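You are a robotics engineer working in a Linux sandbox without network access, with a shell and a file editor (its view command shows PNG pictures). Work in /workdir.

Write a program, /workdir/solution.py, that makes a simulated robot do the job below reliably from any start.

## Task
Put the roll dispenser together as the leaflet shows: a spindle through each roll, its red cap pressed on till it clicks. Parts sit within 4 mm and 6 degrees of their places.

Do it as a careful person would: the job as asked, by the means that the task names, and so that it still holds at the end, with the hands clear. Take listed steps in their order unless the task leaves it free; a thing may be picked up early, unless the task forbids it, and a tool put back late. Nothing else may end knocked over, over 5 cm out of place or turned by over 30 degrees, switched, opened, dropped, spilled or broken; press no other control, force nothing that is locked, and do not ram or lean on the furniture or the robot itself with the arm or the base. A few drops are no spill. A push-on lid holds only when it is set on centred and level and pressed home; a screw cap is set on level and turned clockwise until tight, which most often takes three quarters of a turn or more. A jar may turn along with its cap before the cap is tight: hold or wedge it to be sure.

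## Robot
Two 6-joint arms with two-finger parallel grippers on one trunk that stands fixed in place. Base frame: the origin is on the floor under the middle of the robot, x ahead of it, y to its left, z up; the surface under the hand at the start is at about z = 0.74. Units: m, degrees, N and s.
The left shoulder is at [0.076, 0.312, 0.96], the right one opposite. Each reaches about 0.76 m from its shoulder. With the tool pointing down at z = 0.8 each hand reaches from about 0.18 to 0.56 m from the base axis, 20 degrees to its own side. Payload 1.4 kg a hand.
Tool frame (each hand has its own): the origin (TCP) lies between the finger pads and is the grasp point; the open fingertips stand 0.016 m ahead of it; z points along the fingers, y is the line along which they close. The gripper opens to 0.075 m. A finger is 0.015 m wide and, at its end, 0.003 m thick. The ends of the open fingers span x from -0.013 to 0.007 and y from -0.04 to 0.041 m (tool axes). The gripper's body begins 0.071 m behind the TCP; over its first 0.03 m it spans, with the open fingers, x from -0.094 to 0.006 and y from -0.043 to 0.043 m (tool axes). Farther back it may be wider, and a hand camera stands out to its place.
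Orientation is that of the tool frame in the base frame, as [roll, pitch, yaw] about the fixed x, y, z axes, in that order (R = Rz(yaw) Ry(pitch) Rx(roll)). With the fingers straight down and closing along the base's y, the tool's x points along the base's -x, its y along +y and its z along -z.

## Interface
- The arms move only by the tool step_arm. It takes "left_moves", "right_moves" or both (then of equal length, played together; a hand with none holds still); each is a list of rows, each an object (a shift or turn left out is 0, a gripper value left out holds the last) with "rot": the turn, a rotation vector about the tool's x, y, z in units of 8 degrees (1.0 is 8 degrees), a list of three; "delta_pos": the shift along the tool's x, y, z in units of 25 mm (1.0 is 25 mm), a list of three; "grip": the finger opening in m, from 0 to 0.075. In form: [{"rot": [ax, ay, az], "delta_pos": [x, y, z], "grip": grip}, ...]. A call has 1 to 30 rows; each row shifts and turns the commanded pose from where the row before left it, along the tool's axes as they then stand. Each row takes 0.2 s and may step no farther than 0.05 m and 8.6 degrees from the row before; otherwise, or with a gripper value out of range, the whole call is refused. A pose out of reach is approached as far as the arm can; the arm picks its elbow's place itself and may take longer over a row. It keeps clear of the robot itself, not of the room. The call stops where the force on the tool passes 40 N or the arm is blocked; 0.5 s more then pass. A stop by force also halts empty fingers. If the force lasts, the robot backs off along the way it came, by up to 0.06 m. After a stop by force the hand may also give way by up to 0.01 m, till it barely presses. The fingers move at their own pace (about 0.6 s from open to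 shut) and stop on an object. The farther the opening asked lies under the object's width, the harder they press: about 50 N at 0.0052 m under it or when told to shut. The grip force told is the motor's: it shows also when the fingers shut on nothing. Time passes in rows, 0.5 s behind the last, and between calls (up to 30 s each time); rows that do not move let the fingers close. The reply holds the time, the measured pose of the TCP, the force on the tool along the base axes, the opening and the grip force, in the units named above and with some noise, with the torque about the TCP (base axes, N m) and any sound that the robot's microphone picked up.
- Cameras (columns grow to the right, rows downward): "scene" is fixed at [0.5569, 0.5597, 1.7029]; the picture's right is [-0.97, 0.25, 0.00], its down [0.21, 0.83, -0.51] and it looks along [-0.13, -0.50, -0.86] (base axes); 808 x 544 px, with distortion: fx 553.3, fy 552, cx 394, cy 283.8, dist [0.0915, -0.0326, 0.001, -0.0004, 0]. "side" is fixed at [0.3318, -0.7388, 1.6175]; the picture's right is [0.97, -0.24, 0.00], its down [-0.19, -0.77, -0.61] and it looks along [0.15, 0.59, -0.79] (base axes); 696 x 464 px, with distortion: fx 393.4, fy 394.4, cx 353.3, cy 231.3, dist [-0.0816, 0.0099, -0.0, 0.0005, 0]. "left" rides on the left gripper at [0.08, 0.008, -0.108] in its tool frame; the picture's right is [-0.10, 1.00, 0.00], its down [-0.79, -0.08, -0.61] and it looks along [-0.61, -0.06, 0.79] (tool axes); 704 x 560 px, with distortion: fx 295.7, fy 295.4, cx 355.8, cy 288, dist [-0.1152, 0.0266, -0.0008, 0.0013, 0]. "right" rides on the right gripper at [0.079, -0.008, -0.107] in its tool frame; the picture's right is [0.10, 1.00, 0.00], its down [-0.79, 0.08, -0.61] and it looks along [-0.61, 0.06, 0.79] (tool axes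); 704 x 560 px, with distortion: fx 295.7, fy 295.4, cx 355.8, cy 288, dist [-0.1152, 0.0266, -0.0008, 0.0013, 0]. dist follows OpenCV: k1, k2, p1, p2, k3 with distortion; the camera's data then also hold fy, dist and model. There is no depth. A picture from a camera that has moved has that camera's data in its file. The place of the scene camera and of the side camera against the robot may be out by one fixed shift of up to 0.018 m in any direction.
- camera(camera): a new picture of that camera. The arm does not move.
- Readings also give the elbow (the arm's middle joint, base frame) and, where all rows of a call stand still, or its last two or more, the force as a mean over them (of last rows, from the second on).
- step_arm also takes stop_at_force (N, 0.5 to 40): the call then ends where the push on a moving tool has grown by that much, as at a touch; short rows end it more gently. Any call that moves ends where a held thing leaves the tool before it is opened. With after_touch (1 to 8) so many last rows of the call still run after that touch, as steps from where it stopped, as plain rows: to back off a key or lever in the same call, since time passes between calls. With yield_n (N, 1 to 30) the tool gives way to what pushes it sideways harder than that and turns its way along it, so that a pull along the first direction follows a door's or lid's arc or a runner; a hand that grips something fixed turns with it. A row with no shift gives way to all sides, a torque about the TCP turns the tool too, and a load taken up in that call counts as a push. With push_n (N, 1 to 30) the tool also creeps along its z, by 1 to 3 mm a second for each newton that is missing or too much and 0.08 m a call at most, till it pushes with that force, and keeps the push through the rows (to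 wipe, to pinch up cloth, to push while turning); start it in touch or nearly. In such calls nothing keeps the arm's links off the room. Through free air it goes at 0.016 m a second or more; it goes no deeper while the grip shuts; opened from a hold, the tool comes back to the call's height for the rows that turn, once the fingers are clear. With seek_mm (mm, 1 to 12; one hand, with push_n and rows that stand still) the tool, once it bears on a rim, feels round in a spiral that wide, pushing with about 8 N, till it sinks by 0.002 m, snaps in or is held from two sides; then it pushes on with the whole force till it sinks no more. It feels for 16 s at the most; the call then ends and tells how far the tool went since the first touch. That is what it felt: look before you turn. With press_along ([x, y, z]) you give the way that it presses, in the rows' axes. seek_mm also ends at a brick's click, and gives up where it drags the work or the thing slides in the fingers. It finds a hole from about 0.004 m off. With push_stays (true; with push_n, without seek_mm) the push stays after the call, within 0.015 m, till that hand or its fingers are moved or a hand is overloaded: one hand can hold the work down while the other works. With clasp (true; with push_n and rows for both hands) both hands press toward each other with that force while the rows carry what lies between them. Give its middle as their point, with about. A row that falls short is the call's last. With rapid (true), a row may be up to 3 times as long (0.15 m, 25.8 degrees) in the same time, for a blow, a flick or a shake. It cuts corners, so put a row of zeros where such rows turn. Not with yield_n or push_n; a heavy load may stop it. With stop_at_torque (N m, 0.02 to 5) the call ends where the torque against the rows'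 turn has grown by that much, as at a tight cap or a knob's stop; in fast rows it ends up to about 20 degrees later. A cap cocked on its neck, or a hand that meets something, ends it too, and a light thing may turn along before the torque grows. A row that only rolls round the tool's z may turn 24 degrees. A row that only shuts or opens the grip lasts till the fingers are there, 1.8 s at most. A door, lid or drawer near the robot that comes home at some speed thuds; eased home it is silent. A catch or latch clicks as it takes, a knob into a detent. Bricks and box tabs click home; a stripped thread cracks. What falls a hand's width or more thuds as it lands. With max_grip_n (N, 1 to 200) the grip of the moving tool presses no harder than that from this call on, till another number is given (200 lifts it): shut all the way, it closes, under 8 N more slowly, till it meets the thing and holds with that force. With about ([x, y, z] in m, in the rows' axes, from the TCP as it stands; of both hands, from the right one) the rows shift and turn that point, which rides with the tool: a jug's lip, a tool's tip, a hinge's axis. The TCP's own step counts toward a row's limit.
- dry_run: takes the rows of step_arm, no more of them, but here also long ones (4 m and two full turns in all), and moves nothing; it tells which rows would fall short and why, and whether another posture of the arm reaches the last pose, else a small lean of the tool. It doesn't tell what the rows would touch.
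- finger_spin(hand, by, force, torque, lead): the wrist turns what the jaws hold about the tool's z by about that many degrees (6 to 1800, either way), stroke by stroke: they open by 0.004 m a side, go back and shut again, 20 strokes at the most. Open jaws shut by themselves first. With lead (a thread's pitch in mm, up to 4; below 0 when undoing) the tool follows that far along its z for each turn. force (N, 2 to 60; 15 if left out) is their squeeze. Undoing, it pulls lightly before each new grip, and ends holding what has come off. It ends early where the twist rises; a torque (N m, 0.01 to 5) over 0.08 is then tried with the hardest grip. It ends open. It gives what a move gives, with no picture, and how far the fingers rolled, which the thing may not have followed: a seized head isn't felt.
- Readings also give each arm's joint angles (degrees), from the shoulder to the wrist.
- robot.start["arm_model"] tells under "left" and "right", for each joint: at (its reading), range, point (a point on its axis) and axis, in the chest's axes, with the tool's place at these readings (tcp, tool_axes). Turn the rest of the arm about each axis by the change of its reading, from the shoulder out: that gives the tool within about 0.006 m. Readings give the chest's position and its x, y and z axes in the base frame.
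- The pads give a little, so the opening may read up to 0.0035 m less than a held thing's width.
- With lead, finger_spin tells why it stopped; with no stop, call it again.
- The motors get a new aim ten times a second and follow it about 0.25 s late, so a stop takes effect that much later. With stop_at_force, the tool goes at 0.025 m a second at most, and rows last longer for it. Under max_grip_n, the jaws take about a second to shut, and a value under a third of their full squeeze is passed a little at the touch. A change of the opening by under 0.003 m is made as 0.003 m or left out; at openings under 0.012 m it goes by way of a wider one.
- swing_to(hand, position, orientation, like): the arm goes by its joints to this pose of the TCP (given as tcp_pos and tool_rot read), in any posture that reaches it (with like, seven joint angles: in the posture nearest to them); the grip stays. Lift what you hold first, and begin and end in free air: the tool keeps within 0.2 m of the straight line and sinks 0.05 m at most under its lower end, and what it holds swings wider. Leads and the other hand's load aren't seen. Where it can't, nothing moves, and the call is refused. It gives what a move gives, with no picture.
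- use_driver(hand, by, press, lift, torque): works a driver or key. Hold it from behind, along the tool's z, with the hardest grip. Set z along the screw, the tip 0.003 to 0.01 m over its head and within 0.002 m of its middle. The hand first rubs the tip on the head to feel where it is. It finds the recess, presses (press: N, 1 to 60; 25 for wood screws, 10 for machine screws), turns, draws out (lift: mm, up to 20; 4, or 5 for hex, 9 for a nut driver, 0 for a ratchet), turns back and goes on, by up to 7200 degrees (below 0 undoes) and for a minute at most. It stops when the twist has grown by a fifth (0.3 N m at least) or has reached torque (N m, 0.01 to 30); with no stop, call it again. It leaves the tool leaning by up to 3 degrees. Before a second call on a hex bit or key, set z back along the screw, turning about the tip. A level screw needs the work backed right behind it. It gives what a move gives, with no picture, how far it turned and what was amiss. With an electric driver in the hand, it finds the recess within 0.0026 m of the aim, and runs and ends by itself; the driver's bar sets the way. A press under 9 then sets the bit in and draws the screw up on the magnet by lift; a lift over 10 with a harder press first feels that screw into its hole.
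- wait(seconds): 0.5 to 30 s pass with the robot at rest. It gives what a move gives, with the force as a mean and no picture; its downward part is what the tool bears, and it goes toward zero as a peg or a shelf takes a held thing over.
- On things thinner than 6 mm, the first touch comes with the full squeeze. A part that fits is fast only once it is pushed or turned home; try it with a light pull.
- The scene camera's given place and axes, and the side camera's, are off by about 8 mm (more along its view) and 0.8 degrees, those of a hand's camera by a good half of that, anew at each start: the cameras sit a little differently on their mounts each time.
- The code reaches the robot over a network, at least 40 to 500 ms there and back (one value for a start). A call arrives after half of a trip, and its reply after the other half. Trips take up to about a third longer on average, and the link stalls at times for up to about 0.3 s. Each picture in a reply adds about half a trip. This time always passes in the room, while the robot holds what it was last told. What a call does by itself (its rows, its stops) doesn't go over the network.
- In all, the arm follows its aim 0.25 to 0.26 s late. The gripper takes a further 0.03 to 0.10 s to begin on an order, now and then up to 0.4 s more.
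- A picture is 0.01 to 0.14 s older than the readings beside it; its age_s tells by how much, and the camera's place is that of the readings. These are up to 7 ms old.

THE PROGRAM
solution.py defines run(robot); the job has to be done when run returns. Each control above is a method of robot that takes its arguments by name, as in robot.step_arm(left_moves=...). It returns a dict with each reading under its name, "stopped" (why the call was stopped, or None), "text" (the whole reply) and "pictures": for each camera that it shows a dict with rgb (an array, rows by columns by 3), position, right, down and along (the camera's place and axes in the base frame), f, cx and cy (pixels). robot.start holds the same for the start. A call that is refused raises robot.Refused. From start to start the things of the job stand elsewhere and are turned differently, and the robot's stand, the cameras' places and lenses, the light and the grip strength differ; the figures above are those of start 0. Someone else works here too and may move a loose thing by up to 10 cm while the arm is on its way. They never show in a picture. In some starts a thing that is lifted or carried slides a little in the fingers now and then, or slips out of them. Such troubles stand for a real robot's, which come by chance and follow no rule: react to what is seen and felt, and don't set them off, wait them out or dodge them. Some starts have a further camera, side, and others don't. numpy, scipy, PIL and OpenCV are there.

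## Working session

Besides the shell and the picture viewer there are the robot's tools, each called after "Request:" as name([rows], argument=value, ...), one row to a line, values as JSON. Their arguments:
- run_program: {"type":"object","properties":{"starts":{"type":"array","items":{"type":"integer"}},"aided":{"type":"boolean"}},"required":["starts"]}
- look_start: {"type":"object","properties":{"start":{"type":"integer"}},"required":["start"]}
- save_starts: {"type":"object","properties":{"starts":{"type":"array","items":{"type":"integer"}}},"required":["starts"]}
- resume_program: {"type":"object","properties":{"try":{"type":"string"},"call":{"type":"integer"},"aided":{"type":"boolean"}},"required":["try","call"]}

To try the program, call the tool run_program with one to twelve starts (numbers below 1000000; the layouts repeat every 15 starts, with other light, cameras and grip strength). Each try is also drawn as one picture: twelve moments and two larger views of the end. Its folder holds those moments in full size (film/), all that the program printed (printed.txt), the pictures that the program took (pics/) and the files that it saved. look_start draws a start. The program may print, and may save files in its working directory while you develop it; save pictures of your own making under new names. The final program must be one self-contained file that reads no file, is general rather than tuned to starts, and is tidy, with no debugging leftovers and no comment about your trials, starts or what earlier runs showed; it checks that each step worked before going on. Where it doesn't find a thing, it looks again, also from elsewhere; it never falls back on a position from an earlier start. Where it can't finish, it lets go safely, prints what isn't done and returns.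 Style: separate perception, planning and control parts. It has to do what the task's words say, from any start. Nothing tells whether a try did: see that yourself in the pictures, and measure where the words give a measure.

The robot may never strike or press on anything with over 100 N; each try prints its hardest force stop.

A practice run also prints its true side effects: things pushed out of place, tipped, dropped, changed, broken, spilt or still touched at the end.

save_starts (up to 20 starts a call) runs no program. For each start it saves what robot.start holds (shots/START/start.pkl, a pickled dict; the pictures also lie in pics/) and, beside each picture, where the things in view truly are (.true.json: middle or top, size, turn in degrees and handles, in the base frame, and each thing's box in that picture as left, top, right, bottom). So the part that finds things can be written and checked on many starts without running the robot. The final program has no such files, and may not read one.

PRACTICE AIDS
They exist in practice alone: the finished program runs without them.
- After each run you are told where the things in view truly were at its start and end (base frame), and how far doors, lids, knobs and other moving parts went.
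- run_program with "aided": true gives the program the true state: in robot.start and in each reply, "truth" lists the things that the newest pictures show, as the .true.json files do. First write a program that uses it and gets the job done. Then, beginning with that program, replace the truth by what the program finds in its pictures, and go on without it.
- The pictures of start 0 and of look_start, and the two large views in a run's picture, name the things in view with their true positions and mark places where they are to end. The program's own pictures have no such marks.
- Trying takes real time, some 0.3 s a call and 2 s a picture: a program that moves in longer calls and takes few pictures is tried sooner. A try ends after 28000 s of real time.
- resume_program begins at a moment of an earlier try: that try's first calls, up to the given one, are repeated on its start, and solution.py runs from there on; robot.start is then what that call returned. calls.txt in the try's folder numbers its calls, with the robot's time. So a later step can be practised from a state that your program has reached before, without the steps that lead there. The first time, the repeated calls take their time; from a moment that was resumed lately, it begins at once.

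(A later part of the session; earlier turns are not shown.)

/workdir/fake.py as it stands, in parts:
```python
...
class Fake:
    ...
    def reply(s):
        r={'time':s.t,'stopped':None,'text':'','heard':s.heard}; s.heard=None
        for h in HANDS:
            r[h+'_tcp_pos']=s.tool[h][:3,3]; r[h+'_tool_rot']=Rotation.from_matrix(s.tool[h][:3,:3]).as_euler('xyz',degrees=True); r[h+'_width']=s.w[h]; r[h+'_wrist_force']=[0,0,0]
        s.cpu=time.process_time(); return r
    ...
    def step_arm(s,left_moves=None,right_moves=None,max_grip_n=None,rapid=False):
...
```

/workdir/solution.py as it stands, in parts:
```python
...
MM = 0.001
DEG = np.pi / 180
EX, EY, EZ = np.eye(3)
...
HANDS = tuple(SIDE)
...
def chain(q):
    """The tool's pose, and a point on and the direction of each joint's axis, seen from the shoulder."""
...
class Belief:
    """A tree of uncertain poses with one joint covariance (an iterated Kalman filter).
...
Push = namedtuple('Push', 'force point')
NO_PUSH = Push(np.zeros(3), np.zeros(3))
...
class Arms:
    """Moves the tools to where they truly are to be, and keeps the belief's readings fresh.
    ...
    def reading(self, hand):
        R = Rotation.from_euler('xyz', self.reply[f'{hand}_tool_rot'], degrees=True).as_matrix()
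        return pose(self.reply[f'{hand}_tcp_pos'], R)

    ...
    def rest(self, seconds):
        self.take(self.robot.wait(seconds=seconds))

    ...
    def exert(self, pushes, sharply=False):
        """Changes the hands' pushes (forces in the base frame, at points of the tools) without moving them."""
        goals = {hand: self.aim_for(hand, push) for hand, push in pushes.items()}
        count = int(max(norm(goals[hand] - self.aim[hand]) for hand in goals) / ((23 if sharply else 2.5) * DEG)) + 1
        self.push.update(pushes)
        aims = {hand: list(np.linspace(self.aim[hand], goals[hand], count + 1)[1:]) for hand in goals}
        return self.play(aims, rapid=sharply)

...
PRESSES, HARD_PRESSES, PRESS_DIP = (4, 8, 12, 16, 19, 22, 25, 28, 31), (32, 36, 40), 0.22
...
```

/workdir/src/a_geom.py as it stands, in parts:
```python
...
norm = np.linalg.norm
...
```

```bash
cd /workdir; cat src/x_dev.py; cat dev.py; cat src/d_belief.py
```

```text
import pickle, time, os, traceback
np.set_printoptions(precision=1, suppress=True, linewidth=200)
TW = np.array([MM]*3+[DEG]*3)
KIND={'dispenser frame':['frame'],'spindle rest':['rest'],'food bag refill':['green roll'],'cling film refill':['white roll'],'baking paper refill':['brown roll'],'guide bar':['bar'],'spindle':list(SPINDLES),'end cap':list(CAPS)}
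TRACE = open('trace.txt', 'w')
def say(*a):
    print(*a, file=TRACE, flush=True)
class Recorder:
    def __init__(self, robot):
        self.robot, self.start, self.Refused, self.calls = robot, robot.start, robot.Refused, 0
        self.file = open('log.pkl', 'wb'); pickle.dump(('start', {}, robot.start), self.file); self.truth = robot.start.get('truth')
    def __getattr__(self, name):
        def call(**kw):
            r = getattr(self.robot, name)(**kw); self.calls += 1
            pickle.dump((name, kw, r), self.file); self.file.flush()
            if name == 'camera': self.truth = r.get('truth')
            return r
        return call
def short(n): return n.replace('spindle ', 's').replace(' roll', '').replace('ap ', '')
def compare(B, TR, names=THINGS):
    out = []
    for n in names:
        if not B.knows(n): out.append(short(n)+':-'); continue
        T = B.pose(n); c = [t for t in TR or [] if n in KIND.get(t['name'], []) and 'centre' in t]
        if not c: out.append('%s:(%d,%d,%d/%d)' % (short(n), *(T[:3, 3]/MM).round(), round(heading(T)/DEG))); continue
        t = min(c, key=lambda t: norm(t['centre'][:2]-T[:2, 3])); yaw = t['yaw']-(90 if n in SPINDLES+CAPS else 0)
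        d = (apply(T, (0, 0, .029 if n == 'frame' else .012 if n == 'rest' else 0))-t['centre'])/MM
        out.append('%s:%d,%d,%d/%d' % (short(n), *d.round(), round(wrap(heading(T)/DEG-yaw, 180 if n in ROLLS+('bar', 'rest') else 360))))
    return ' '.join(out)
def stack():
    return [f.name for f in traceback.extract_stack() if f.filename.endswith('solution.py') or f.filename == '<string>']
class DevArms(Arms):
    drop = None   # rows of carrying left till the load is let fall
    def play(self, aims, grips=None, **options):
        try:
            hand = next(iter(aims)); load = self.belief.load(hand)
            if self.drop is not None and load and load != 'frame' and len(aims) == 1 and not grips and not norm(self.push[hand].force):
                own = aims[hand]
                if self.drop >= len(own): self.drop -= len(own)
                else:
                    k = self.drop; self.drop = None
                    if k > 27: super().play({hand: own[:k - 5]}); own = own[k - 5:]; k = 5
                    rows = self.rows(hand, own[:k + 2]); rows[k]['grip'] = min(OPEN, self.belief.opening[hand] + 0.016)
                    self.take(self.robot.step_arm(**{hand + '_moves': rows})); self.aim[hand] = self.belief.read_joints[hand]
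                    self.take(self.robot.wait(seconds=0.5))
                    say('DROP', load, 'at', (self.belief.pose(load)[:3, 3] / MM).round())
                    self.belief.opening[hand] = 0.0
                    self.check_loads()
            return super().play(aims, grips, **options)
        finally:
            r, B = self.reply, self.belief
            for h in aims:
                load = B.load(h); rel = ''
                if load and load != 'frame' and B.knows('frame'):
                    T = B.relative(load, 'frame')[0]
                    if norm(T[:3, 3]) < 0.32:
                        rel = 'on frame %s %s' % (apply(T, (-.133, 0, 0) if load in SPINDLES else (-.09, 0, 0) if load not in CAPS else (0, 0, 0))/MM, apply(T, (.111, 0, 0))/MM if load in SPINDLES else apply(T, (.09, 0, 0))/MM if load not in CAPS else T[:3, 0]/DEG)
                say('  %d t%.0f %s %s n%d at%s F%s w%.1f lead%s push%.0f' % (self.robot.calls, r['time'], '>'.join([f.name for f in traceback.extract_stack()][-4:-1]), h[0].upper(), len(aims[h]), (B.pose(h)[:3, 3]/MM).round().astype(int), np.round(r[h+'_wrist_force']).astype(int), r[h+'_width']/MM, np.round(self.spare_lead(h)/DEG).astype(int), norm(self.push[h].force)), rel, r['stopped'] or '', r.get('heard') or '')
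class DevJob(Job):
    def __init__(self, robot):
        super().__init__(Recorder(robot))
        self.arms = DevArms(self.robot, self.belief)
        self.steps_run = 0
    def state(self):
        return ({k: v for k, v in self.belief.__dict__.items() if k != 'shapes'}, {k: v for k, v in self.eyes.__dict__.items() if k != 'belief'},
                {'aim': self.arms.aim, 'push': {h: tuple(p) for h, p in self.arms.push.items()}}, {k: v for k, v in self.__dict__.items() if k not in ('robot', 'belief', 'eyes', 'arms') and not callable(v)})
    def load(self, path):
        b, e, a, j = pickle.load(open(path, 'rb')); self.belief.__dict__.update(b); self.eyes.__dict__.update(e); self.arms.aim = a['aim']; self.__dict__.update(j)
        self.begin = lambda: None
    def glance(self, camera, wanted, choosy):
        picture = self.robot.camera(camera=camera)['pictures'][camera]
        pickle.dump(self.state()+(wanted,), open('pre%d.pkl' % self.robot.calls, 'wb'))
        before, t = set(self.belief.known()), time.process_time()
        seen = self.eyes.see(camera, picture, self.arms.reading(camera) if camera in HANDS else None, wanted, choosy)
        if seen is None: say('%d RETAKE %s %.1fs' % (self.robot.calls, camera, time.process_time()-t)); return None
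        B = self.belief; lost = [n for n in before if not B.knows(n)]
        say('%d LOOK %s by %s %.1fs' % (self.robot.calls, camera, traceback.extract_stack()[-3].name, time.process_time()-t), compare(B, self.robot.truth, [n for n in THINGS if n in seen and n != 'leaflet']),
            *(['MISSED', n] for n in wanted if n not in seen), *(['LOST', n] for n in lost))
        return seen
    def attempt(self, work, *a):
        try:
            work(*a); return True
        except Exception as trouble:
            say('TROUBLE', repr(trouble), [f.name for f in traceback.extract_tb(trouble.__traceback__)]); print('Setback', repr(trouble), 'call', self.robot.calls)
            if not isinstance(trouble, Trouble): say(traceback.format_exc())
            self.troubles = getattr(self, 'troubles', 0) + 1
            if self.troubles > MOST_TROUBLES: raise Enough(str(trouble))
            return False
def traced(name):
    def method(self, *a, **k):
        pickle.dump(self.state(), open('step%d.pkl' % self.robot.calls, 'wb'))
        say('==== %s%s after call %d t%.0f' % (name, a, self.robot.calls, self.arms.reply['time']))
        return getattr(Job, name)(self, *a, **k)
    return method
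for _name in ('look_for_fallen', 'place_frame', 'seat_roll', 'adjust', 'fit_spindle', 'fit_cap', 'fit_bar', 'inspect'):
    setattr(DevJob, _name, traced(_name))
RESUME, MOST_TROUBLES = None, 9
class Enough(Exception): pass
def run(robot):
    job = DevJob(robot)
    if RESUME: job.load(RESUME)
    try: job.run()
    except Exception: traceback.print_exc(limit=-5); say(traceback.format_exc())
    say('END', job.robot.calls, compare(job.belief, job.robot.truth))
    for n in job.belief.children('frame'): say('   ', n, job.belief.local[n][:3, 3]/MM)
import pickle,json,glob,time,sys,os
for f in sorted(glob.glob('/workdir/src/[a-w]_*.py')): exec(compile(open(f).read(),f,'exec'))
from mont import mont
np.set_printoptions(precision=2,suppress=True,linewidth=190)
def truth(start):
    T={}
    for f in glob.glob(f'/workdir/shots/{start}/pics/*.true.json'):
        for t in json.load(open(f))['things']:
            if 'centre' in t: T[(t['name'],tuple(t['centre']))]=t
    return [T[k] for k in sorted(T)]
def start_of(s): return pickle.load(open(f'/workdir/shots/{s}/start.pkl','rb'))
TW=np.array([MM]*3+[DEG]*3)
KIND={'dispenser frame':['frame'],'spindle rest':['rest'],'food bag refill':['green roll'],'cling film refill':['white roll'],'baking paper refill':['brown roll'],'guide bar':['bar'],'spindle':list(SPINDLES),'end cap':list(CAPS)}
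def read_pose(r,h): return pose(r[h+'_tcp_pos'],Rotation.from_euler('xyz',r[h+'_tool_rot'],degrees=True).as_matrix())
def compare(B,TR):
    out=[]
    for n in THINGS:
        if not B.knows(n): out.append(n+':-'); continue
        T=B.pose(n); c=[t for t in TR if n in KIND.get(t['name'],[])]
        if not c: out.append('%s:(%.3f %.3f %.0f)'%(n,T[0,3],T[1,3],heading(T)/DEG)); continue
        t=min(c,key=lambda t:norm(t['centre'][:2]-T[:2,3])); yaw=t['yaw']-(90 if n in SPINDLES+CAPS else 0)
        out.append('%s:%d/%d'%(n.replace('spindle ','s').replace(' roll','').replace('ap ',''),norm(t['centre'][:2]-T[:2,3])/MM,wrap(heading(T)/DEG-yaw,180 if n in ROLLS+('bar','rest') else 360)))
    return ' '.join(out)
def drawn(B,E,name,p,z=1,things=None,gain=1):
    v=View(p,E.table_tone.get(name)); cam='camera '+name; E.cover_robot(v,cam); im=np.clip(p['rgb'][:,:,::-1]*float(gain),0,255).astype(np.uint8); e=cv2.morphologyEx(v.open,cv2.MORPH_GRADIENT,np.ones((2,2),np.uint8))>0; im[e]=(0,200,200)
    im=cv2.resize(im,None,fx=z,fy=z,interpolation=cv2.INTER_CUBIC)
    for n in things or B.known():
        F=E.fitter(n,v,cam); T=B.relative(n,cam)[0]; ed=F.visible(T); u=v.project(apply(T,ed.point))
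        for a,b in zip(u[v.shows(u)],ed.outward.any(1)[v.shows(u)]): cv2.circle(im,tuple(((a+.5)*z*16-8).astype(int).tolist()),10,(255,0,255) if b else (0,0,255),-1,shift=4)
    return im
def fresh(st,verbose=False):
    B=Belief(); E=Eyes(B)
    if verbose: chatty(E,verbose)
    for h in HANDS: B.set_reading(h,read_pose(st,h)); B.opening[h]=st[h+'_width']
    return B,E
def load_log(path):
    f=open(path if path.endswith('.pkl') else glob.glob(f'/workdir/runs/{path}*')[0]+'/log.pkl','rb'); L=[]
    while 1:
        try: L.append(pickle.load(f))
        except EOFError: return L
def load_state(path):
    B=Belief(); E=Eyes(B); b,e=pickle.load(open(path,'rb'))[:2]; B.__dict__.update(b); E.__dict__.update(e); return B,E

def chatty(E,who=True):
    fitter=E.fitter
    def wrapped(t,view,cam,shape=None):
        F=fitter(t,view,cam,shape); fit=F.fit
        def f(*a):
            s=fit(*a)
            if who is True or t in who: print('   ',t,cam[7:],'sd%.1f'%(np.sqrt(np.trace(a[1][:3,:3]))/MM),None if s is None else '%d m%.2f c%.2f e%.0f sh%.2f'%s[3:8], '' if s is None else 'surp %.1f'%E.belief.surprise(t,cam,s), '' if s is None else (E.belief.pose(cam)@s.pose)[:3,3]/MM, '' if s is None else round(heading(E.belief.pose(cam)@s.pose)/DEG))
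            return s
        F.fit=f; return F
    E.fitter=wrapped
# ======================================================================================
# Perception: the estimate of where everything is
# ======================================================================================
ROLLS = ('green roll', 'white roll', 'brown roll')
SPINDLES = ('spindle 1', 'spindle 2', 'spindle 3')
CAPS = ('cap 1', 'cap 2', 'cap 3')
PARTS = (*ROLLS, 'bar', *SPINDLES, *CAPS)
THINGS = ('leaflet', 'frame', 'rest', *PARTS)
FIXED_CAMERAS = ('scene', 'side')
ARM_SLACK = spread(0.9, 0.13)


def make_shapes():
    return {'frame': frame_shape(), 'rest': rest_shape(), 'bar': bar_shape(), 'leaflet': leaflet_shape(),
            **dict(zip(ROLLS, map(roll_shape, (GREEN, PALE, BROWN)))),
            **dict.fromkeys(SPINDLES, spindle_shape()), **dict.fromkeys(CAPS, cap_shape())}


def stance(name):
    """How a thing lies on the table, as its pose over the origin."""
    if name in SPINDLES:
        return pose((0, 0, TABLE + 0.010), turn(EY * -1.8 * DEG))
    return pose((0, 0, TABLE + (0.022 if name in ROLLS else 0.0137 if name in CAPS else 0.011 if name == 'bar' else 0)))


def lying(shift, yaw):
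    """Covariance of a thing on the table whose place (mm) and turn (degrees) are uncertain."""
    return spread((shift, shift, 0.4), (0.15, 0.15, yaw))


def tumbled(T):
    """Covariance of a long thing that may lie aslant on other things."""
    axes = np.kron(np.diag((1, 0)), np.eye(3)) + np.kron(np.diag((0, 1)), levelled(T)[:3, :3])
    return axes @ spread((12, 12, 14), (20, 10, 6)) @ axes.T


def grip_play(local, shift, angle):
    """Covariance of a held thing that may have slid and turned about the grasp point."""
    carry = twist_carry(local[:3, 3])
    return carry @ spread(shift, angle) @ carry.T


class Belief:
    """A tree of uncertain poses with one joint covariance (an iterated Kalman filter).

    Each arm has a shoulder, offsets of its joints' readings, some slack at the tool, which is
    forgotten as the arm moves, and a camera. A thing hangs on the table, a hand or another thing.
    """

    def __init__(self):
        names = [f'{part} {hand}' for hand in HANDS for part in ('shoulder', 'joints', 'camera')]
        names += [*HANDS, *THINGS, *(f'camera {name}' for name in FIXED_CAMERAS)]
        self.slot = {name: slice(6 * k, 6 * k + 6) for k, name in enumerate(names)}
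        self.cov = np.zeros((6 * len(names),) * 2)
        self.parent, self.local, self.read_joints, self.lost_at = {}, {}, {}, {}
        self.table_top, self.mouth_votes, self.fallen = None, dict.fromkeys(CAPS, 0.0), {}
        self.opening = dict.fromkeys(HANDS, OPEN)
        self.shapes = make_shapes()
        for hand in HANDS:
            self.put(f'shoulder {hand}', None, pose(shoulder(hand)), spread(3, 0.4))
            self.put(f'joints {hand}', f'shoulder {hand}', np.zeros(6), np.eye(6) * (2.2 * DEG) ** 2)
            self.put(hand, f'joints {hand}', np.eye(4), ARM_SLACK)

    def put(self, name, parent, local, cov):
        """Sets a pose anew, with its covariance in the parent's axes."""
        slot = self.slot[name]
        self.parent[name], self.local[name] = parent, local
        self.cov[slot], self.cov[:, slot] = 0, 0
        self.cov[slot, slot] = cov

    def snapshot(self):
        return dict(self.parent), dict(self.local), self.cov.copy()

    def restore(self, snapshot):
        self.parent, self.local, self.cov = (part.copy() for part in snapshot)

    def loosen(self, name, cov):
        self.cov[self.slot[name], self.slot[name]] += cov

    def forget(self, name):
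        """What hangs on a forgotten thing is known again once that is found."""
        if self.knows(name):
            self.lost_at[name] = self.pose(name)[:3, 3]
        self.parent.pop(name, None)
        self.mouth_votes[name] = 0.0

    def let_fall(self, name):
        """Notes where a part fell; till it is grasped again, it may lie anyhow."""
        self.forget(name)
        if name in PARTS and name in self.lost_at:
            self.fallen[name] = self.lost_at[name]

    def play(self, name, wide):
        """How far a thing may have crept since it was last seen or, if wide, have been nudged."""
        if self.parent[name] is None:
            return lying(12 if name == 'frame' else 8, 5) if wide else spread((0.2, 0.2, 0.05), (0.02, 0.02, 0.08))
        if self.parent[name] in HANDS:
            shift, angle = ((7, 0.5, 5), (1.5, 7, 1)) if wide else ((0.4, 0.1, 0.4), (0.1, 0.4, 0.1))
            return grip_play(self.local[name], shift, angle)
        if wide:
            return spread((5, 0.5, 0.5), 0.3) if name in (*ROLLS, 'bar') else spread((10, 2, 2), 1.0)
        return spread((0.5, 0.1, 0.1), 0.05)

    def grasped(self, name, hand):
        """The closing jaws centre a thing between them and square it to their faces."""
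        T = self.relative(name, hand)[0]
        self.fallen.pop(name, None)
        if name != 'frame':
            along, across = unit(T[:3, 0] * (1, 0, 1)), EY if T[1, 1] > 0 else -EY
            T = pose(T[:3, 3] * (1, 0, 1), np.c_[along, across, np.cross(along, across)])
        self.put(name, hand, T, grip_play(T, (1.5, 0.5, 1.5), (0.7, 1.0, 0.5)))

    def laid_down(self, name):
        T = self.pose(name)
        self.put(name, None, flat_pose(*T[:2, 3], 0, heading(T)) @ stance(name), lying(3, 2))

    def seated(self, names, cradle):
        """The one of these things that sits on a cradle's axis, or None."""
        for name in names:
            if self.parent.get(name) == 'frame':
                off_axis = norm(self.local[name][1:3, 3] - (CRADLES[cradle], AXIS_HEIGHT))
                if off_axis < (0.006 if name in ROLLS else 0.025):
                    return name
        return None

    def is_in_a_wall(self, name):
        """A roll has little play along its cradle: where it seems to have gone farther, the frame has moved."""
        return name in ROLLS and self.parent[name] == 'frame' and abs(self.local[name][0, 3]) > 6.5 * MM

    def load(self, hand):
        """The thing that the hand carries, or None."""
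        return next(iter(self.children(hand)), None)

    def knows(self, name):
        return name is None or name in self.parent and self.knows(self.parent[name])

    def known(self):
        return [name for name in THINGS if self.knows(name)]

    def children(self, name):
        return [child for child in self.known() if self.parent[child] == name]

    def set_reading(self, hand, tool):
        """Takes the tool's pose as the motors tell it."""
        q = solve_joints(shifted(tool, -shoulder(hand)))
        way = norm((q - self.read_joints.get(hand, q)) * (1, 1, 1, 0.5, 0.5, 0.2))
        self.read_joints[hand] = q
        if way > 0.1 * DEG:
            kept, slot = 0.9 * np.exp(-way / 0.25), self.slot[hand]
            self.local[hand] = nudged(np.eye(4), kept * twist_between(np.eye(4), self.local[hand]))
            self.cov[slot] *= kept
            self.cov[:, slot] *= kept
            self.loosen(hand, (1 - kept ** 2) * ARM_SLACK)
            self.loosen(f'joints {hand}', np.eye(6) * min(way, 0.5) * (0.04 * DEG) ** 2)

    def joints(self, hand):
        return self.read_joints[hand] + self.local[f'joints {hand}']

    def step(self, name):
        """A pose in its parent's frame, and the twist of it that each of its six states gives."""
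        if not name.startswith('joints'):
            return self.local[name], np.eye(6)
        T, points, axes = chain(self.joints(name.split()[1]))
        return T, np.vstack([np.cross(axes, T[:3, 3] - points).T, axes.T])

    def pose(self, name):
        return np.eye(4) if name is None else self.pose(self.parent[name]) @ self.step(name)[0]

    def locate(self, name):
        """A pose in the base frame, and its twist as a linear function of the state."""
        if name is None:
            return np.eye(4), np.zeros((6, len(self.cov)))
        outer, J = self.locate(self.parent[name])
        local, own = self.step(name)
        T = outer @ local
        J = twist_carry(T[:3, 3] - outer[:3, 3]) @ J
        J[:, self.slot[name]] += twist_turn(outer[:3, :3]) @ own
        return T, J

    def relative(self, name, base):
        """The same, seen from another pose of the tree."""
        (T, J), (B, K) = self.locate(name), self.locate(base)
        return inverse(B) @ T, twist_turn(B[:3, :3].T) @ (J - twist_carry(T[:3, 3] - B[:3, 3]) @ K)

    def expected(self, name, base):
        T, H = self.relative(name, base)
        return T, H @ self.cov @ H.T

    def surprise(self, name, camera, sighting):
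        """Squared Mahalanobis distance of a sighting from what is expected."""
        T, cov = self.expected(name, camera)
        miss = sighting.weights @ twist_between(T, sighting.pose) + sighting.rest
        return miss @ np.linalg.solve(sighting.weights @ cov @ sighting.weights.T + np.eye(6), miss)

    def learn(self, name, camera, sighting):
        before, change = dict(self.local), np.zeros(len(self.cov))
        for _ in range(3):
            T, H = self.relative(name, camera)
            H = sighting.weights @ H
            miss = sighting.weights @ twist_between(T, sighting.pose) + sighting.rest
            gain = np.linalg.solve(H @ self.cov @ H.T + np.eye(6), H @ self.cov).T
            change = gain @ (miss + H @ change)
            for key, value in before.items():
                step = change[self.slot[key]]
                self.local[key] = value + step if value.ndim == 1 else nudged(value, step)
        self.cov -= gain @ H @ self.cov
        self.cov = (self.cov + self.cov.T) / 2

    # ---- the arms as they truly stand ----
    def joints_for(self, hand, tools):
        """True joint angles that bring the tool to these poses, and the room that they leave."""
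        tools = np.asarray(tools)
        q = solve_joints(inverse(self.pose(f'shoulder {hand}')) @ tools @ inverse(self.local[hand]))
        room = np.minimum(joint_room(q - self.local[f'joints {hand}']), (q[..., 2] - ELBOW_KINK - 10 * DEG) / 2)
        return q, np.minimum(room, (mount_gap(tools) - 5 * MM) * 0.4 * DEG / MM)

    def tool_at(self, hand, q):
        return self.pose(f'shoulder {hand}') @ chain(q)[0] @ self.local[hand]

    def balls(self, hand, q):
        return apply(self.pose(f'shoulder {hand}'), arm_balls(chain(q)[1]))

    def gripper(self, hand):
        return gripper_shape(round(self.opening[hand] / MM))
```

```bash
cd /workdir; cat build.py; cat > src/z_exp134.py <<'E'
import pickle
np.set_printoptions(precision=1, suppress=True, linewidth=200)
def run(robot):
    belief = Belief(); arms = Arms(robot, belief)
    axis = np.array([np.cos(-72 * DEG), np.sin(-72 * DEG), 0])
    p0 = {h: arms.reading(h)[:3, 3] for h in HANDS}
    def show(tag):
        r = arms.reply
        print(tag, 't%.1f' % r['time'], *[f"{h[0]} moved {(arms.reading(h)[:3, 3] - p0[h]) @ axis / MM:.1f} up {(arms.reading(h)[2, 3] - p0[h][2]) / MM:.1f} F {np.array(r[h + '_wrist_force']) @ axis:.1f} aim {(chain(arms.aim[h])[0] - chain(belief.read_joints[h])[0])[:3, 3] @ axis / MM:.1f}" for h in HANDS], r['stopped'], r.get('heard'))
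        if 'reach' in r['text']: print('    ', r['text'][:420].replace('\n', ' | '))
    def pushes(force):
        return {'left': Push((axis - EZ * PRESS_DIP) * force, EZ * 0.006), 'right': Push((-axis - EZ * PRESS_DIP) * force, np.zeros(3))}
    show('start'); print(p0)
    for force in PRESSES:
        t = arms.exert(pushes(force)); show(f'{force} {t}')
        if t or arms.clicks: break
    arms.rest(1); show('rest')
    t = arms.exert(dict.fromkeys(HANDS, NO_PUSH)); show(f'release {t}')
    arms.rest(1); show('rest')
E
python3 build.py z_exp134.py; md5sum solution.py
```

```text
import sys,glob
files=sorted(glob.glob('/workdir/src/[a-w]_*.py'))+['/workdir/src/'+a for a in sys.argv[1:]]
open('/workdir/solution.py','w').write('\n\n'.join(open(f).read().strip('\n')+'\n' for f in files))
compile(open('/workdir/solution.py').read(),'solution.py','exec')
f83d3ee0defef892a7f78a8effc296f4  solution.py
```

Request:
resume_program(try="029_start134", call=328)

```text
start 134: the program ran to its end; ended at 605 s after 10 calls; force stops 0; side effects: dp spindle is still touched; dp cap is still touched; picture: runs/030_start134/film.png
truly, at the start (base frame, m): dispenser frame middle [0.553, -0.21, 0.769], turned -97.0 degrees; baking paper refill middle [0.493, 0.047, 0.762], turned -107.0 degrees; cling film refill middle [0.694, 0.127, 0.762], turned -113.0 degrees; food bag refill middle [0.34, -0.191, 0.762], turned -67.0 degrees; spindle middle [0.41, -0.535, 0.761], turned 30.0 degrees; spindle middle [0.462, -0.504, 0.761], turned 30.0 degrees; spindle middle [0.514, -0.474, 0.761], turned 30.0 degrees; guide bar middle [0.525, -0.737, 0.751], turned 20.0 degrees; end cap middle [0.427, 0.182, 0.754], turned 27.0 degrees; end cap middle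 [0.484, 0.297, 0.754], turned 29.0 degrees; end cap middle [0.397, 0.096, 0.754], turned -15.0 degrees; red label screen middle [0.457, 0.575, 0.746], turned -85.0 degrees; yellow label screen middle [0.542, 0.597, 0.746], turned -93.0 degrees; spindle rest middle [0.456, -0.495, 0.752], turned -60.0 degrees
truly, at the end (base frame, m): dispenser frame middle [0.356, -0.157, 0.769], turned -71.0 degrees; baking paper refill middle [0.313, -0.171, 0.776], turned 109.0 degrees; cling film refill middle [0.371, -0.152, 0.776], turned 109.0 degrees; food bag refill middle [0.428, -0.13, 0.776], turned 109.0 degrees; spindle middle [0.322, -0.196, 0.777], turned 19.0 degrees; spindle middle [0.372, -0.156, 0.776], turned 19.0 degrees; spindle middle [0.429, -0.136, 0.776], turned -161.0 degrees; guide bar middle [0.525, -0.737, 0.751], turned 20.0 degrees; end cap middle [0.386, -0.012, 0.776], turned 19.0 degrees; end cap middle [0.484, 0.297, 0.754], turned 29.0 degrees; end cap middle [0.24, 0.005, 0.756], turned -21.0 degrees; spindle rest middle [0.456, -0.495, 0.752], turned -60.0 degrees; leaflet middle [0.802, -0.328, 0.873], turned -89.0 degrees
truly, parts that move: sample box inner wall turns from 90 (shut) to 0 (open) degrees: -0 at the start, -0 to -0 on the way, -0 at the end
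start t589.7 l moved 0.0 up 0.0 F -0.4 aim 0.0 r moved 0.0 up 0.0 F 0.9 aim 0.0 None None
{'left': array([ 0.3, -0. ,  0.8]), 'right': array([ 0.4, -0.3,  0.8])}
4 None t591.2 l moved 5.3 up 2.9 F -4.2 aim 11.3 r moved -0.9 up -0.1 F 4.0 aim -9.0 None None
8 None t592.4 l moved 6.7 up 4.0 F -8.6 aim 25.4 r moved -2.2 up 0.3 F 12.5 aim -17.2 None None
12 None t593.6 l moved 8.0 up 4.2 F -13.5 aim 38.8 r moved -3.5 up 0.5 F 15.2 aim -25.0 None None
16 None t594.8 l moved 8.9 up 5.3 F -15.0 aim 51.8 r moved -5.0 up 0.2 F 20.0 aim -32.1 None None
19 None t596.0 l moved 10.2 up 6.4 F -18.0 aim 60.3 r moved -5.6 up 0.4 F 23.8 aim -37.7 None None
22 None t597.1 l moved 10.9 up 6.0 F -24.2 aim 68.9 r moved -6.8 up 0.4 F 27.5 aim -42.6 None None
25 None t598.4 l moved 12.5 up 7.3 F -24.6 aim 76.0 r moved -7.6 up 0.3 F 31.8 aim -47.6 None snap
rest t600.6 l moved 6.6 up 3.6 F 0.9 aim 82.0 r moved -1.3 up -0.3 F 6.5 aim -53.9 None None
release None t603.4 l moved -60.8 up -21.3 F 5.6 aim 59.4 r moved 25.3 up -3.2 F -3.7 aim -24.5 None pop
rest t605.2 l moved -61.0 up -21.0 F 5.0 aim 59.7 r moved 25.5 up -3.2 F -3.9 aim -24.7 None None
```

```bash
cd /workdir; cat > src/z_exp134.py <<'E'
def run(robot):
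    print(robot.start['text'][:1500])
    for k in range(2):
        r = robot.step_arm(left_moves=[{}], right_moves=[{}])
        print(r['time'], r['left_tcp_pos'], r['right_tcp_pos'], r['left_wrist_force'], r['right_wrist_force'], r['stopped'], r['text'][:200])
E
python3 build.py z_exp134.py
```

```text
(no output)
```

Request:
resume_program(try="029_start134", call=336)

```text
start 134: the program ran to its end; ended at 602 s after 2 calls; force stops 0; side effects: dp spindle is still touched; dp cap is still touched; picture: runs/031_start134/film.png
truly, at the start (base frame, m): dispenser frame middle [0.553, -0.21, 0.769], turned -97.0 degrees; baking paper refill middle [0.493, 0.047, 0.762], turned -107.0 degrees; cling film refill middle [0.694, 0.127, 0.762], turned -113.0 degrees; food bag refill middle [0.34, -0.191, 0.762], turned -67.0 degrees; spindle middle [0.41, -0.535, 0.761], turned 30.0 degrees; spindle middle [0.462, -0.504, 0.761], turned 30.0 degrees; spindle middle [0.514, -0.474, 0.761], turned 30.0 degrees; guide bar middle [0.525, -0.737, 0.751], turned 20.0 degrees; end cap middle [0.427, 0.182, 0.754], turned 27.0 degrees; end cap middle [0.484, 0.297, 0.754], turned 29.0 degrees; end cap middle [0.397, 0.096, 0.754], turned -15.0 degrees; red label screen middle [0.457, 0.575, 0.746], turned -85.0 degrees; yellow label screen middle [0.542, 0.597, 0.746], turned -93.0 degrees; spindle rest middle [0.456, -0.495, 0.752], turned -60.0 degrees
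truly, at the end (base frame, m): dispenser frame middle [0.356, -0.157, 0.769], turned -71.0 degrees; baking paper refill middle [0.314, -0.171, 0.776], turned 108.0 degrees; cling film refill middle [0.371, -0.152, 0.776], turned 109.0 degrees; food bag refill middle [0.428, -0.13, 0.776], turned 109.0 degrees; spindle middle [0.316, -0.175, 0.777], turned 18.0 degrees; spindle middle [0.372, -0.156, 0.776], turned 19.0 degrees; spindle middle [0.429, -0.137, 0.776], turned -161.0 degrees; guide bar middle [0.525, -0.737, 0.751], turned 20.0 degrees; end cap middle [0.387, -0.013, 0.776], turned 19.0 degrees; end cap middle [0.484, 0.297, 0.754], turned 29.0 degrees; end cap middle [0.274, -0.051, 0.779], turned 13.0 degrees; spindle rest middle [0.456, -0.495, 0.752], turned -60.0 degrees; leaflet middle [0.802, -0.328, 0.873], turned -89.0 degrees
time: 599.6
left_tcp_pos: [0.2659, -0.0441, 0.7861]
left_tool_rot: [-173.0, 40.6, 113.4]
left_wrist_force: [-2.1, 3.0, 0.5]
left_ft_torque: [0.24, 0.03, 0.0]
left_width: 0.0269
left_finger_force: 57.7
left_joint angles: [54.0, 25.3, 0.0, 131.3, -15.3, 74.9, -9.9]
left_elbow: [0.1381, 0.193, 1.1988]
right_tcp_pos: [0.3582, -0.2912, 0.781]
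right_tool_rot: [-173.4, -24.7, 103.8]
right_wrist_force: [5.2, -9.0, 8.5]
right_ft_torque: [-0.17, -0.04, 0.11]
right_width: 0.0266
right_finger_force: 57.9
right_joint angles: [-15.1, 41.7, 0.0, 105.6, 51.1, 72.1, 56.7]
right_elbow: [0.249, -0.3511, 1.1569]
left joints allow a turn about the tool's z of: [70.0, -40.0]
right joints allow a turn about the tool's z of: [60.0, -180.0]
chest position: [-0.0001, 0.0001, 0.96]
chest axes: [[1.0, 0.0, 0.0001], [0.0, 1.0, 0.0001], [-0.0001, -0.0001, 1.0]]
heard: snap
600.5 [0.266, -0.0441, 0.7862] [0.3582, -0.2912, 0.781] [-2.7, 3.9, 0.5] [5.1, -9.0, 8.2] None time: 600.5
left_tcp_pos: [0.266, -0.0441, 0.7862]
left_tool_rot: [-173.0, 40.6, 113.4]
left_wrist_force: [-2.7, 3.9, 0.5]
left_mean force: [-2.45, 3.85, 0.61]
left_ft_torque: [0.17, 0.03, 0.06]
left_
601.5 [0.266, -0.0441, 0.7862] [0.3582, -0.2913, 0.781] [-3.1, 4.1, 1.7] [4.0, -8.9, 8.6] None time: 601.5
left_tcp_pos: [0.266, -0.0441, 0.7862]
left_tool_rot: [-173.0, 40.6, 113.4]
left_wrist_force: [-3.1, 4.1, 1.7]
left_mean force: [-2.51, 4.2, 0.58]
left_ft_torque: [0.14, -0.02, 0.06]
left_
```

```bash
cd /workdir; cat pr.py; ls runs | tail -32; grep -h "press>exert" runs/028_*/trace.txt | head -24 | cut -c1-200
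```

```text
import glob,re,sys
for d in sorted(glob.glob('runs/0[12]*')):
    try: L=open(d+'/trace.txt').read().split('\n')
    except: continue
    out=[];cur=None
    for l in L:
        if "push_on>" in l and "exert L" in l:
            m=re.match(r'\s*(\d+) .*F\[(.*?)\].*push(\d+)(.*)',l); p=int(m.group(3)); rest=m.group(4)
            if cur is None: cur=[]
            cur.append((int(m.group(1)),p,'snap' in rest or 'click' in rest, 'stopped' in rest))
        elif cur is not None and 'exert R' not in l:
            s=''
            pos=[c for c in cur if c[1]>0]
            gap=any(b[0]-a[0]>1 for a,b in zip(cur,cur[1:]))
            ok='let_go' in l
            s='%s%s%s'%('/'.join(str(c[1]) for c in pos[-2:]),'+STOP' if gap else '','' if ok else ' FAIL')
            out.append(s);cur=None
    if out: print(d[5:],' | '.join(out))
020_start77
020_start80
020_start81
020_start85
020_start87
020_start89
021_start80
022_start80
023_start80
024_start90
024_start91
024_start92
024_start93
024_start94
024_start95
025_start95
026_start95
027_start95
028_start104
028_start106
028_start110
028_start96
028_start97
028_start98
029_start129
029_start130
029_start131
029_start132
029_start133
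029_start134
030_start134
031_start134
  296 t482 push_on>press>exert L n2 at[379  -7 785] F[-2  2  0] w26.9 lead[0 0 0 1 1 0] push4 on frame [-125.1   76.1   38.3] [57.3 -0.3  1.4]  
  296 t482 push_on>press>exert R n2 at[ 468 -255  781] F[ 4 -6  3] w26.6 lead[ 0  1 -1 -1 -1 -1] push4   
  297 t483 push_on>press>exert L n2 at[379  -9 787] F[-2  4 -1] w26.9 lead[0 0 0 1 1 0] push8 on frame [-123.7   75.7   39.7] [57.3 -0.4  1.6]  
  297 t483 push_on>press>exert R n2 at[ 467 -254  781] F[  4 -10   5] w26.6 lead[ 0  1 -1 -1 -1 -1] push8   
  298 t484 push_on>press>exert L n2 at[380 -11 788] F[-5 10 -1] w26.9 lead[0 0 0 1 0 0] push12 on frame [-121.5   75.5   40.8] [57.3 -0.4  1.8]  snap
  298 t484 push_on>press>exert R n2 at[ 466 -253  781] F[  6 -17   7] w26.6 lead[ 0  1 -1  0 -1 -1] push12   snap
  299 t486 push_on>press>exert L n5 at[380  -7 786] F[ 4 -3 -3] w26.9 lead[0 0 0 0 0 0] push0 on frame [-125.6   77.2   38.5] [57.3 -0.   1.2]  
  299 t486 push_on>press>exert R n5 at[ 468 -257  781] F[-3  2  3] w26.6 lead[ 0  1 -1  0 -1 -1] push0   
  347 t563 push_on>press>exert L n2 at[322 -28 785] F[-2  2 -2] w26.6 lead[0 0 0 0 0 0] push4 on frame [-125.7   16.6   38.2] [57.3  0.   1. ]  
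  347 t563 push_on>press>exert R n2 at[ 412 -277  783] F[ 3 -5  0] w26.9 lead[-1 -1  1 -1  0  0] push4   
  348 t564 push_on>press>exert L n2 at[323 -29 786] F[-2  6  0] w26.6 lead[0 0 1 0 0 0] push8 on frame [-124.5   16.4   39.1] [57.3 -0.   0.8]  
  348 t564 push_on>press>exert R n2 at[ 412 -277  783] F[ 1 -9  2] w26.9 lead[-1 -1  1 -1  0  0] push8   
  349 t565 push_on>press>exert L n2 at[323 -31 787] F[-4 10 -1] w26.6 lead[0 0 1 0 0 0] push12 on frame [-123.    16.2   40.2] [57.3  0.   1. ]  
  349 t565 push_on>press>exert R n2 at[ 412 -275  782] F[  2 -12   4] w26.9 lead[-1 -1  1 -1  0  0] push12   
  350 t566 push_on>press>exert L n2 at[323 -31 787] F[-8 16 -1] w26.6 lead[0 0 1 0 0 0] push16 on frame [-122.1   16.4   40.9] [57.3 -0.   1.2]  
  350 t566 push_on>press>exert R n2 at[ 410 -274  783] F[  6 -19   6] w26.9 lead[-1 -1  0 -1  0  0] push16   
  351 t567 push_on>press>exert L n2 at[324 -32 788] F[-6 17  0] w26.6 lead[0 0 1 0 0 0] push19 on frame [-121.2   16.5   41.8] [57.3 -0.   1.5]  
  351 t567 push_on>press>exert R n2 at[ 409 -273  782] F[  4 -20   7] w26.9 lead[-1 -1  1 -1  0  0] push19   
  352 t568 push_on>press>exert L n2 at[324 -34 789] F[-7 20  2] w26.6 lead[0 0 1 0 0 0] push23 on frame [-119.7   16.1   42.3] [57.3 -0.   1.5]  snap
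  352 t568 push_on>press>exert R n2 at[ 409 -272  783] F[  9 -24   7] w26.9 lead[-1 -1  0 -1  0  0] push23   snap
  353 t571 push_on>press>exert L n9 at[322 -28 784] F[ 1 -2 -1] w26.6 lead[0 0 0 0 0 0] push0 on frame [-125.7   16.4   37.5] [57.3  0.2  0.8]  
  353 t571 push_on>press>exert R n9 at[ 413 -279  783] F[-4  2  0] w26.9 lead[ 0 -1  1 -1  0  0] push0   
  382 t614 push_on>press>exert L n2 at[266 -48 785] F[-2  5  1] w26.9 lead[0 0 0 1 0 0] push4 on frame [-125.8  -44.2   37.2] [57.3 -0.   0.6]  
  382 t614 push_on>press>exert R n2 at[ 356 -297  785] F[ 0 -6  3] w26.9 lead[-1 -1  1 -1  0  0] push4   
```

```bash
cd /workdir; cat > t80.py <<'E'
import glob,re,numpy as np
rows=[]
for d in sorted(glob.glob('runs/02[3-8]*')):
    try: L=open(d+'/trace.txt').read().split('\n')
    except: continue
    calls={}
    for l in L:
        m=re.match(r'\s*(\d+) t(\d+) \S*exert ([LR]) .*F\[(.*?)\].*push(\d+)(.*)',l)
        if m and 'push_on' in l:
            calls.setdefault(int(m.group(1)),{})[m.group(3)]=(np.linalg.norm([float(x) for x in m.group(4).split()]),int(m.group(5)),m.group(6)[-60:])
    for c,v in calls.items():
        if len(v)==2: rows.append((d[5:],c,v['L'][1],v['L'][0],v['R'][0],'snap' in v['L'][2]))
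for p in sorted({r[2] for r in rows}):
    R=np.array([(r[3],r[4]) for r in rows if r[2]==p])
    s=R.sum(1)/2
    print(p,len(R),'L %.0f..%.0f R %.0f..%.0f mean of both %.1f..%.1f'%(R[:,0].min(),R[:,0].max(),R[:,1].min(),R[:,1].max(),s.min(),s.max()))
for r in rows:
    if r[2]>=12 and (r[3]+r[4])/2<0.7*r[2] or r[2]==0 and r[3]+r[4]>20: print(r)
E
python3 t80.py
```

```text
0 54 L 1..13 R 0..10 mean of both 1.1..9.0
4 43 L 2..8 R 2..10 mean of both 2.7..8.9
8 43 L 5..12 R 6..20 mean of both 7.6..15.8
12 43 L 9..18 R 8..21 mean of both 11.7..18.7
16 39 L 10..22 R 11..30 mean of both 13.5..23.7
19 18 L 16..23 R 18..28 mean of both 18.1..25.4
22 4 L 20..25 R 25..27 mean of both 22.7..25.8
23 8 L 19..27 R 19..29 mean of both 21.7..28.1
25 2 L 25..26 R 28..30 mean of both 26.9..27.4
26 3 L 22..30 R 23..32 mean of both 26.1..27.6
29 1 L 23..23 R 34..34 mean of both 28.3..28.3
32 1 L 23..23 R 38..38 mean of both 30.5..30.5
```

```bash
cd /workdir; cat > src/z_exp134.py <<'E'
import pickle
np.set_printoptions(precision=1, suppress=True, linewidth=200)
def run(robot):
    belief = Belief(); arms = Arms(robot, belief)
    axis = np.array([np.cos(-72 * DEG), np.sin(-72 * DEG), 0])
    p0 = {h: arms.reading(h)[:3, 3] for h in HANDS}
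    def show(tag):
        r = arms.reply
        print(tag, 't%.1f' % r['time'], *[f"{h[0]} moved {(arms.reading(h)[:3, 3] - p0[h]) @ axis / MM:.1f} F {np.array(r[h + '_wrist_force']) @ axis:.1f} |{norm(r[h + '_wrist_force']):.1f}| aim {norm((chain(arms.aim[h])[0] - chain(belief.read_joints[h])[0])[:3, 3]) / MM:.1f}" for h in HANDS], r['stopped'], r.get('heard'), [l for l in r['text'].split('\n') if not l.startswith(('left_', 'right_', 'chest', 'time', 'left joints', 'right joints'))])
    def pushes(force):
        return {'left': Push((axis - EZ * PRESS_DIP) * force, EZ * 0.006), 'right': Push((-axis - EZ * PRESS_DIP) * force, np.zeros(3))}
    show('start')
    for force in (4, 8, 12, 16, 19, 22, 22, 22, 22, 23.5, 23.5, 25, 25, 25, 25, 26.5, 26.5, 28, 28, 28, 31, 31):
        t = arms.exert(pushes(force)); show(f'{force} {t}')
        if t or norm(arms.reply['left_wrist_force']) < 0.4 * force - 2: break
E
python3 build.py z_exp134.py
```

```text
(no output)
```

Request:
resume_program(try="029_start134", call=328)

```text
start 134: the program ran to its end; ended at 604 s after 13 calls; force stops 0; side effects: dp spindle is still touched; dp cap is still touched; picture: runs/032_start134/film.png
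truly, at the start (base frame, m): dispenser frame middle [0.553, -0.21, 0.769], turned -97.0 degrees; baking paper refill middle [0.493, 0.047, 0.762], turned -107.0 degrees; cling film refill middle [0.694, 0.127, 0.762], turned -113.0 degrees; food bag refill middle [0.34, -0.191, 0.762], turned -67.0 degrees; spindle middle [0.41, -0.535, 0.761], turned 30.0 degrees; spindle middle [0.462, -0.504, 0.761], turned 30.0 degrees; spindle middle [0.514, -0.474, 0.761], turned 30.0 degrees; guide bar middle [0.525, -0.737, 0.751], turned 20.0 degrees; end cap middle [0.427, 0.182, 0.754], turned 27.0 degrees; end cap middle [0.484, 0.297, 0.754], turned 29.0 degrees; end cap middle [0.397, 0.096, 0.754], turned -15.0 degrees; red label screen middle [0.457, 0.575, 0.746], turned -85.0 degrees; yellow label screen middle [0.542, 0.597, 0.746], turned -93.0 degrees; spindle rest middle [0.456, -0.495, 0.752], turned -60.0 degrees
truly, at the end (base frame, m): dispenser frame middle [0.356, -0.157, 0.769], turned -71.0 degrees; baking paper refill middle [0.314, -0.171, 0.776], turned 108.0 degrees; cling film refill middle [0.371, -0.152, 0.776], turned 109.0 degrees; food bag refill middle [0.428, -0.13, 0.776], turned 109.0 degrees; spindle middle [0.316, -0.175, 0.777], turned 18.0 degrees; spindle middle [0.372, -0.156, 0.776], turned 19.0 degrees; spindle middle [0.429, -0.137, 0.776], turned -161.0 degrees; guide bar middle [0.525, -0.737, 0.751], turned 20.0 degrees; end cap middle [0.387, -0.013, 0.776], turned 19.0 degrees; end cap middle [0.484, 0.297, 0.754], turned 29.0 degrees; end cap middle [0.274, -0.051, 0.779], turned 13.0 degrees; spindle rest middle [0.456, -0.495, 0.752], turned -60.0 degrees; leaflet middle [0.802, -0.328, 0.873], turned -89.0 degrees
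start t589.7 l moved 0.0 F -0.4 |1.5| aim 0.0 r moved 0.0 F 0.9 |1.1| aim 0.0 None None []
4 None t591.1 l moved 5.3 F -6.9 |7.4| aim 13.8 r moved -0.9 F 4.9 |5.9| aim 10.6 None None []
8 None t592.3 l moved 6.8 F -8.9 |9.2| aim 31.5 r moved -2.3 F 13.2 |14.4| aim 20.7 None None []
12 None t593.5 l moved 8.0 F -10.6 |10.7| aim 50.3 r moved -3.4 F 16.0 |17.0| aim 30.7 None None []
16 None t594.6 l moved 9.3 F -15.5 |15.5| aim 67.8 r moved -5.0 F 19.1 |20.3| aim 39.7 None None []
19 None t595.8 l moved 9.9 F -18.2 |18.5| aim 81.3 r moved -5.7 F 22.9 |24.3| aim 46.8 None None []
22 None t597.0 l moved 10.9 F -22.7 |22.7| aim 94.7 r moved -6.7 F 26.6 |28.2| aim 53.6 None None []
22 None t598.0 l moved 10.9 F -22.7 |22.7| aim 94.7 r moved -6.7 F 26.4 |28.2| aim 53.6 None None []
22 None t599.0 l moved 10.9 F -23.4 |23.5| aim 94.7 r moved -6.7 F 27.4 |28.8| aim 53.6 None None []
22 None t599.9 l moved 10.9 F -23.1 |23.2| aim 94.7 r moved -6.7 F 26.5 |28.2| aim 53.6 None None []
23.5 None t600.9 l moved 11.4 F -24.8 |25.0| aim 101.2 r moved -7.1 F 27.2 |28.8| aim 57.0 None None []
23.5 None t601.9 l moved 11.3 F -24.0 |24.2| aim 101.3 r moved -7.1 F 27.9 |29.2| aim 57.1 None None []
25 None t602.8 l moved 12.2 F -24.2 |24.5| aim 107.4 r moved -7.4 F 28.7 |30.7| aim 60.7 None snap ['heard: snap']
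25 None t604.3 l moved 6.4 F 1.5 |1.6| aim 114.3 r moved -1.1 F 6.3 |9.3| aim 66.5 None None []
```

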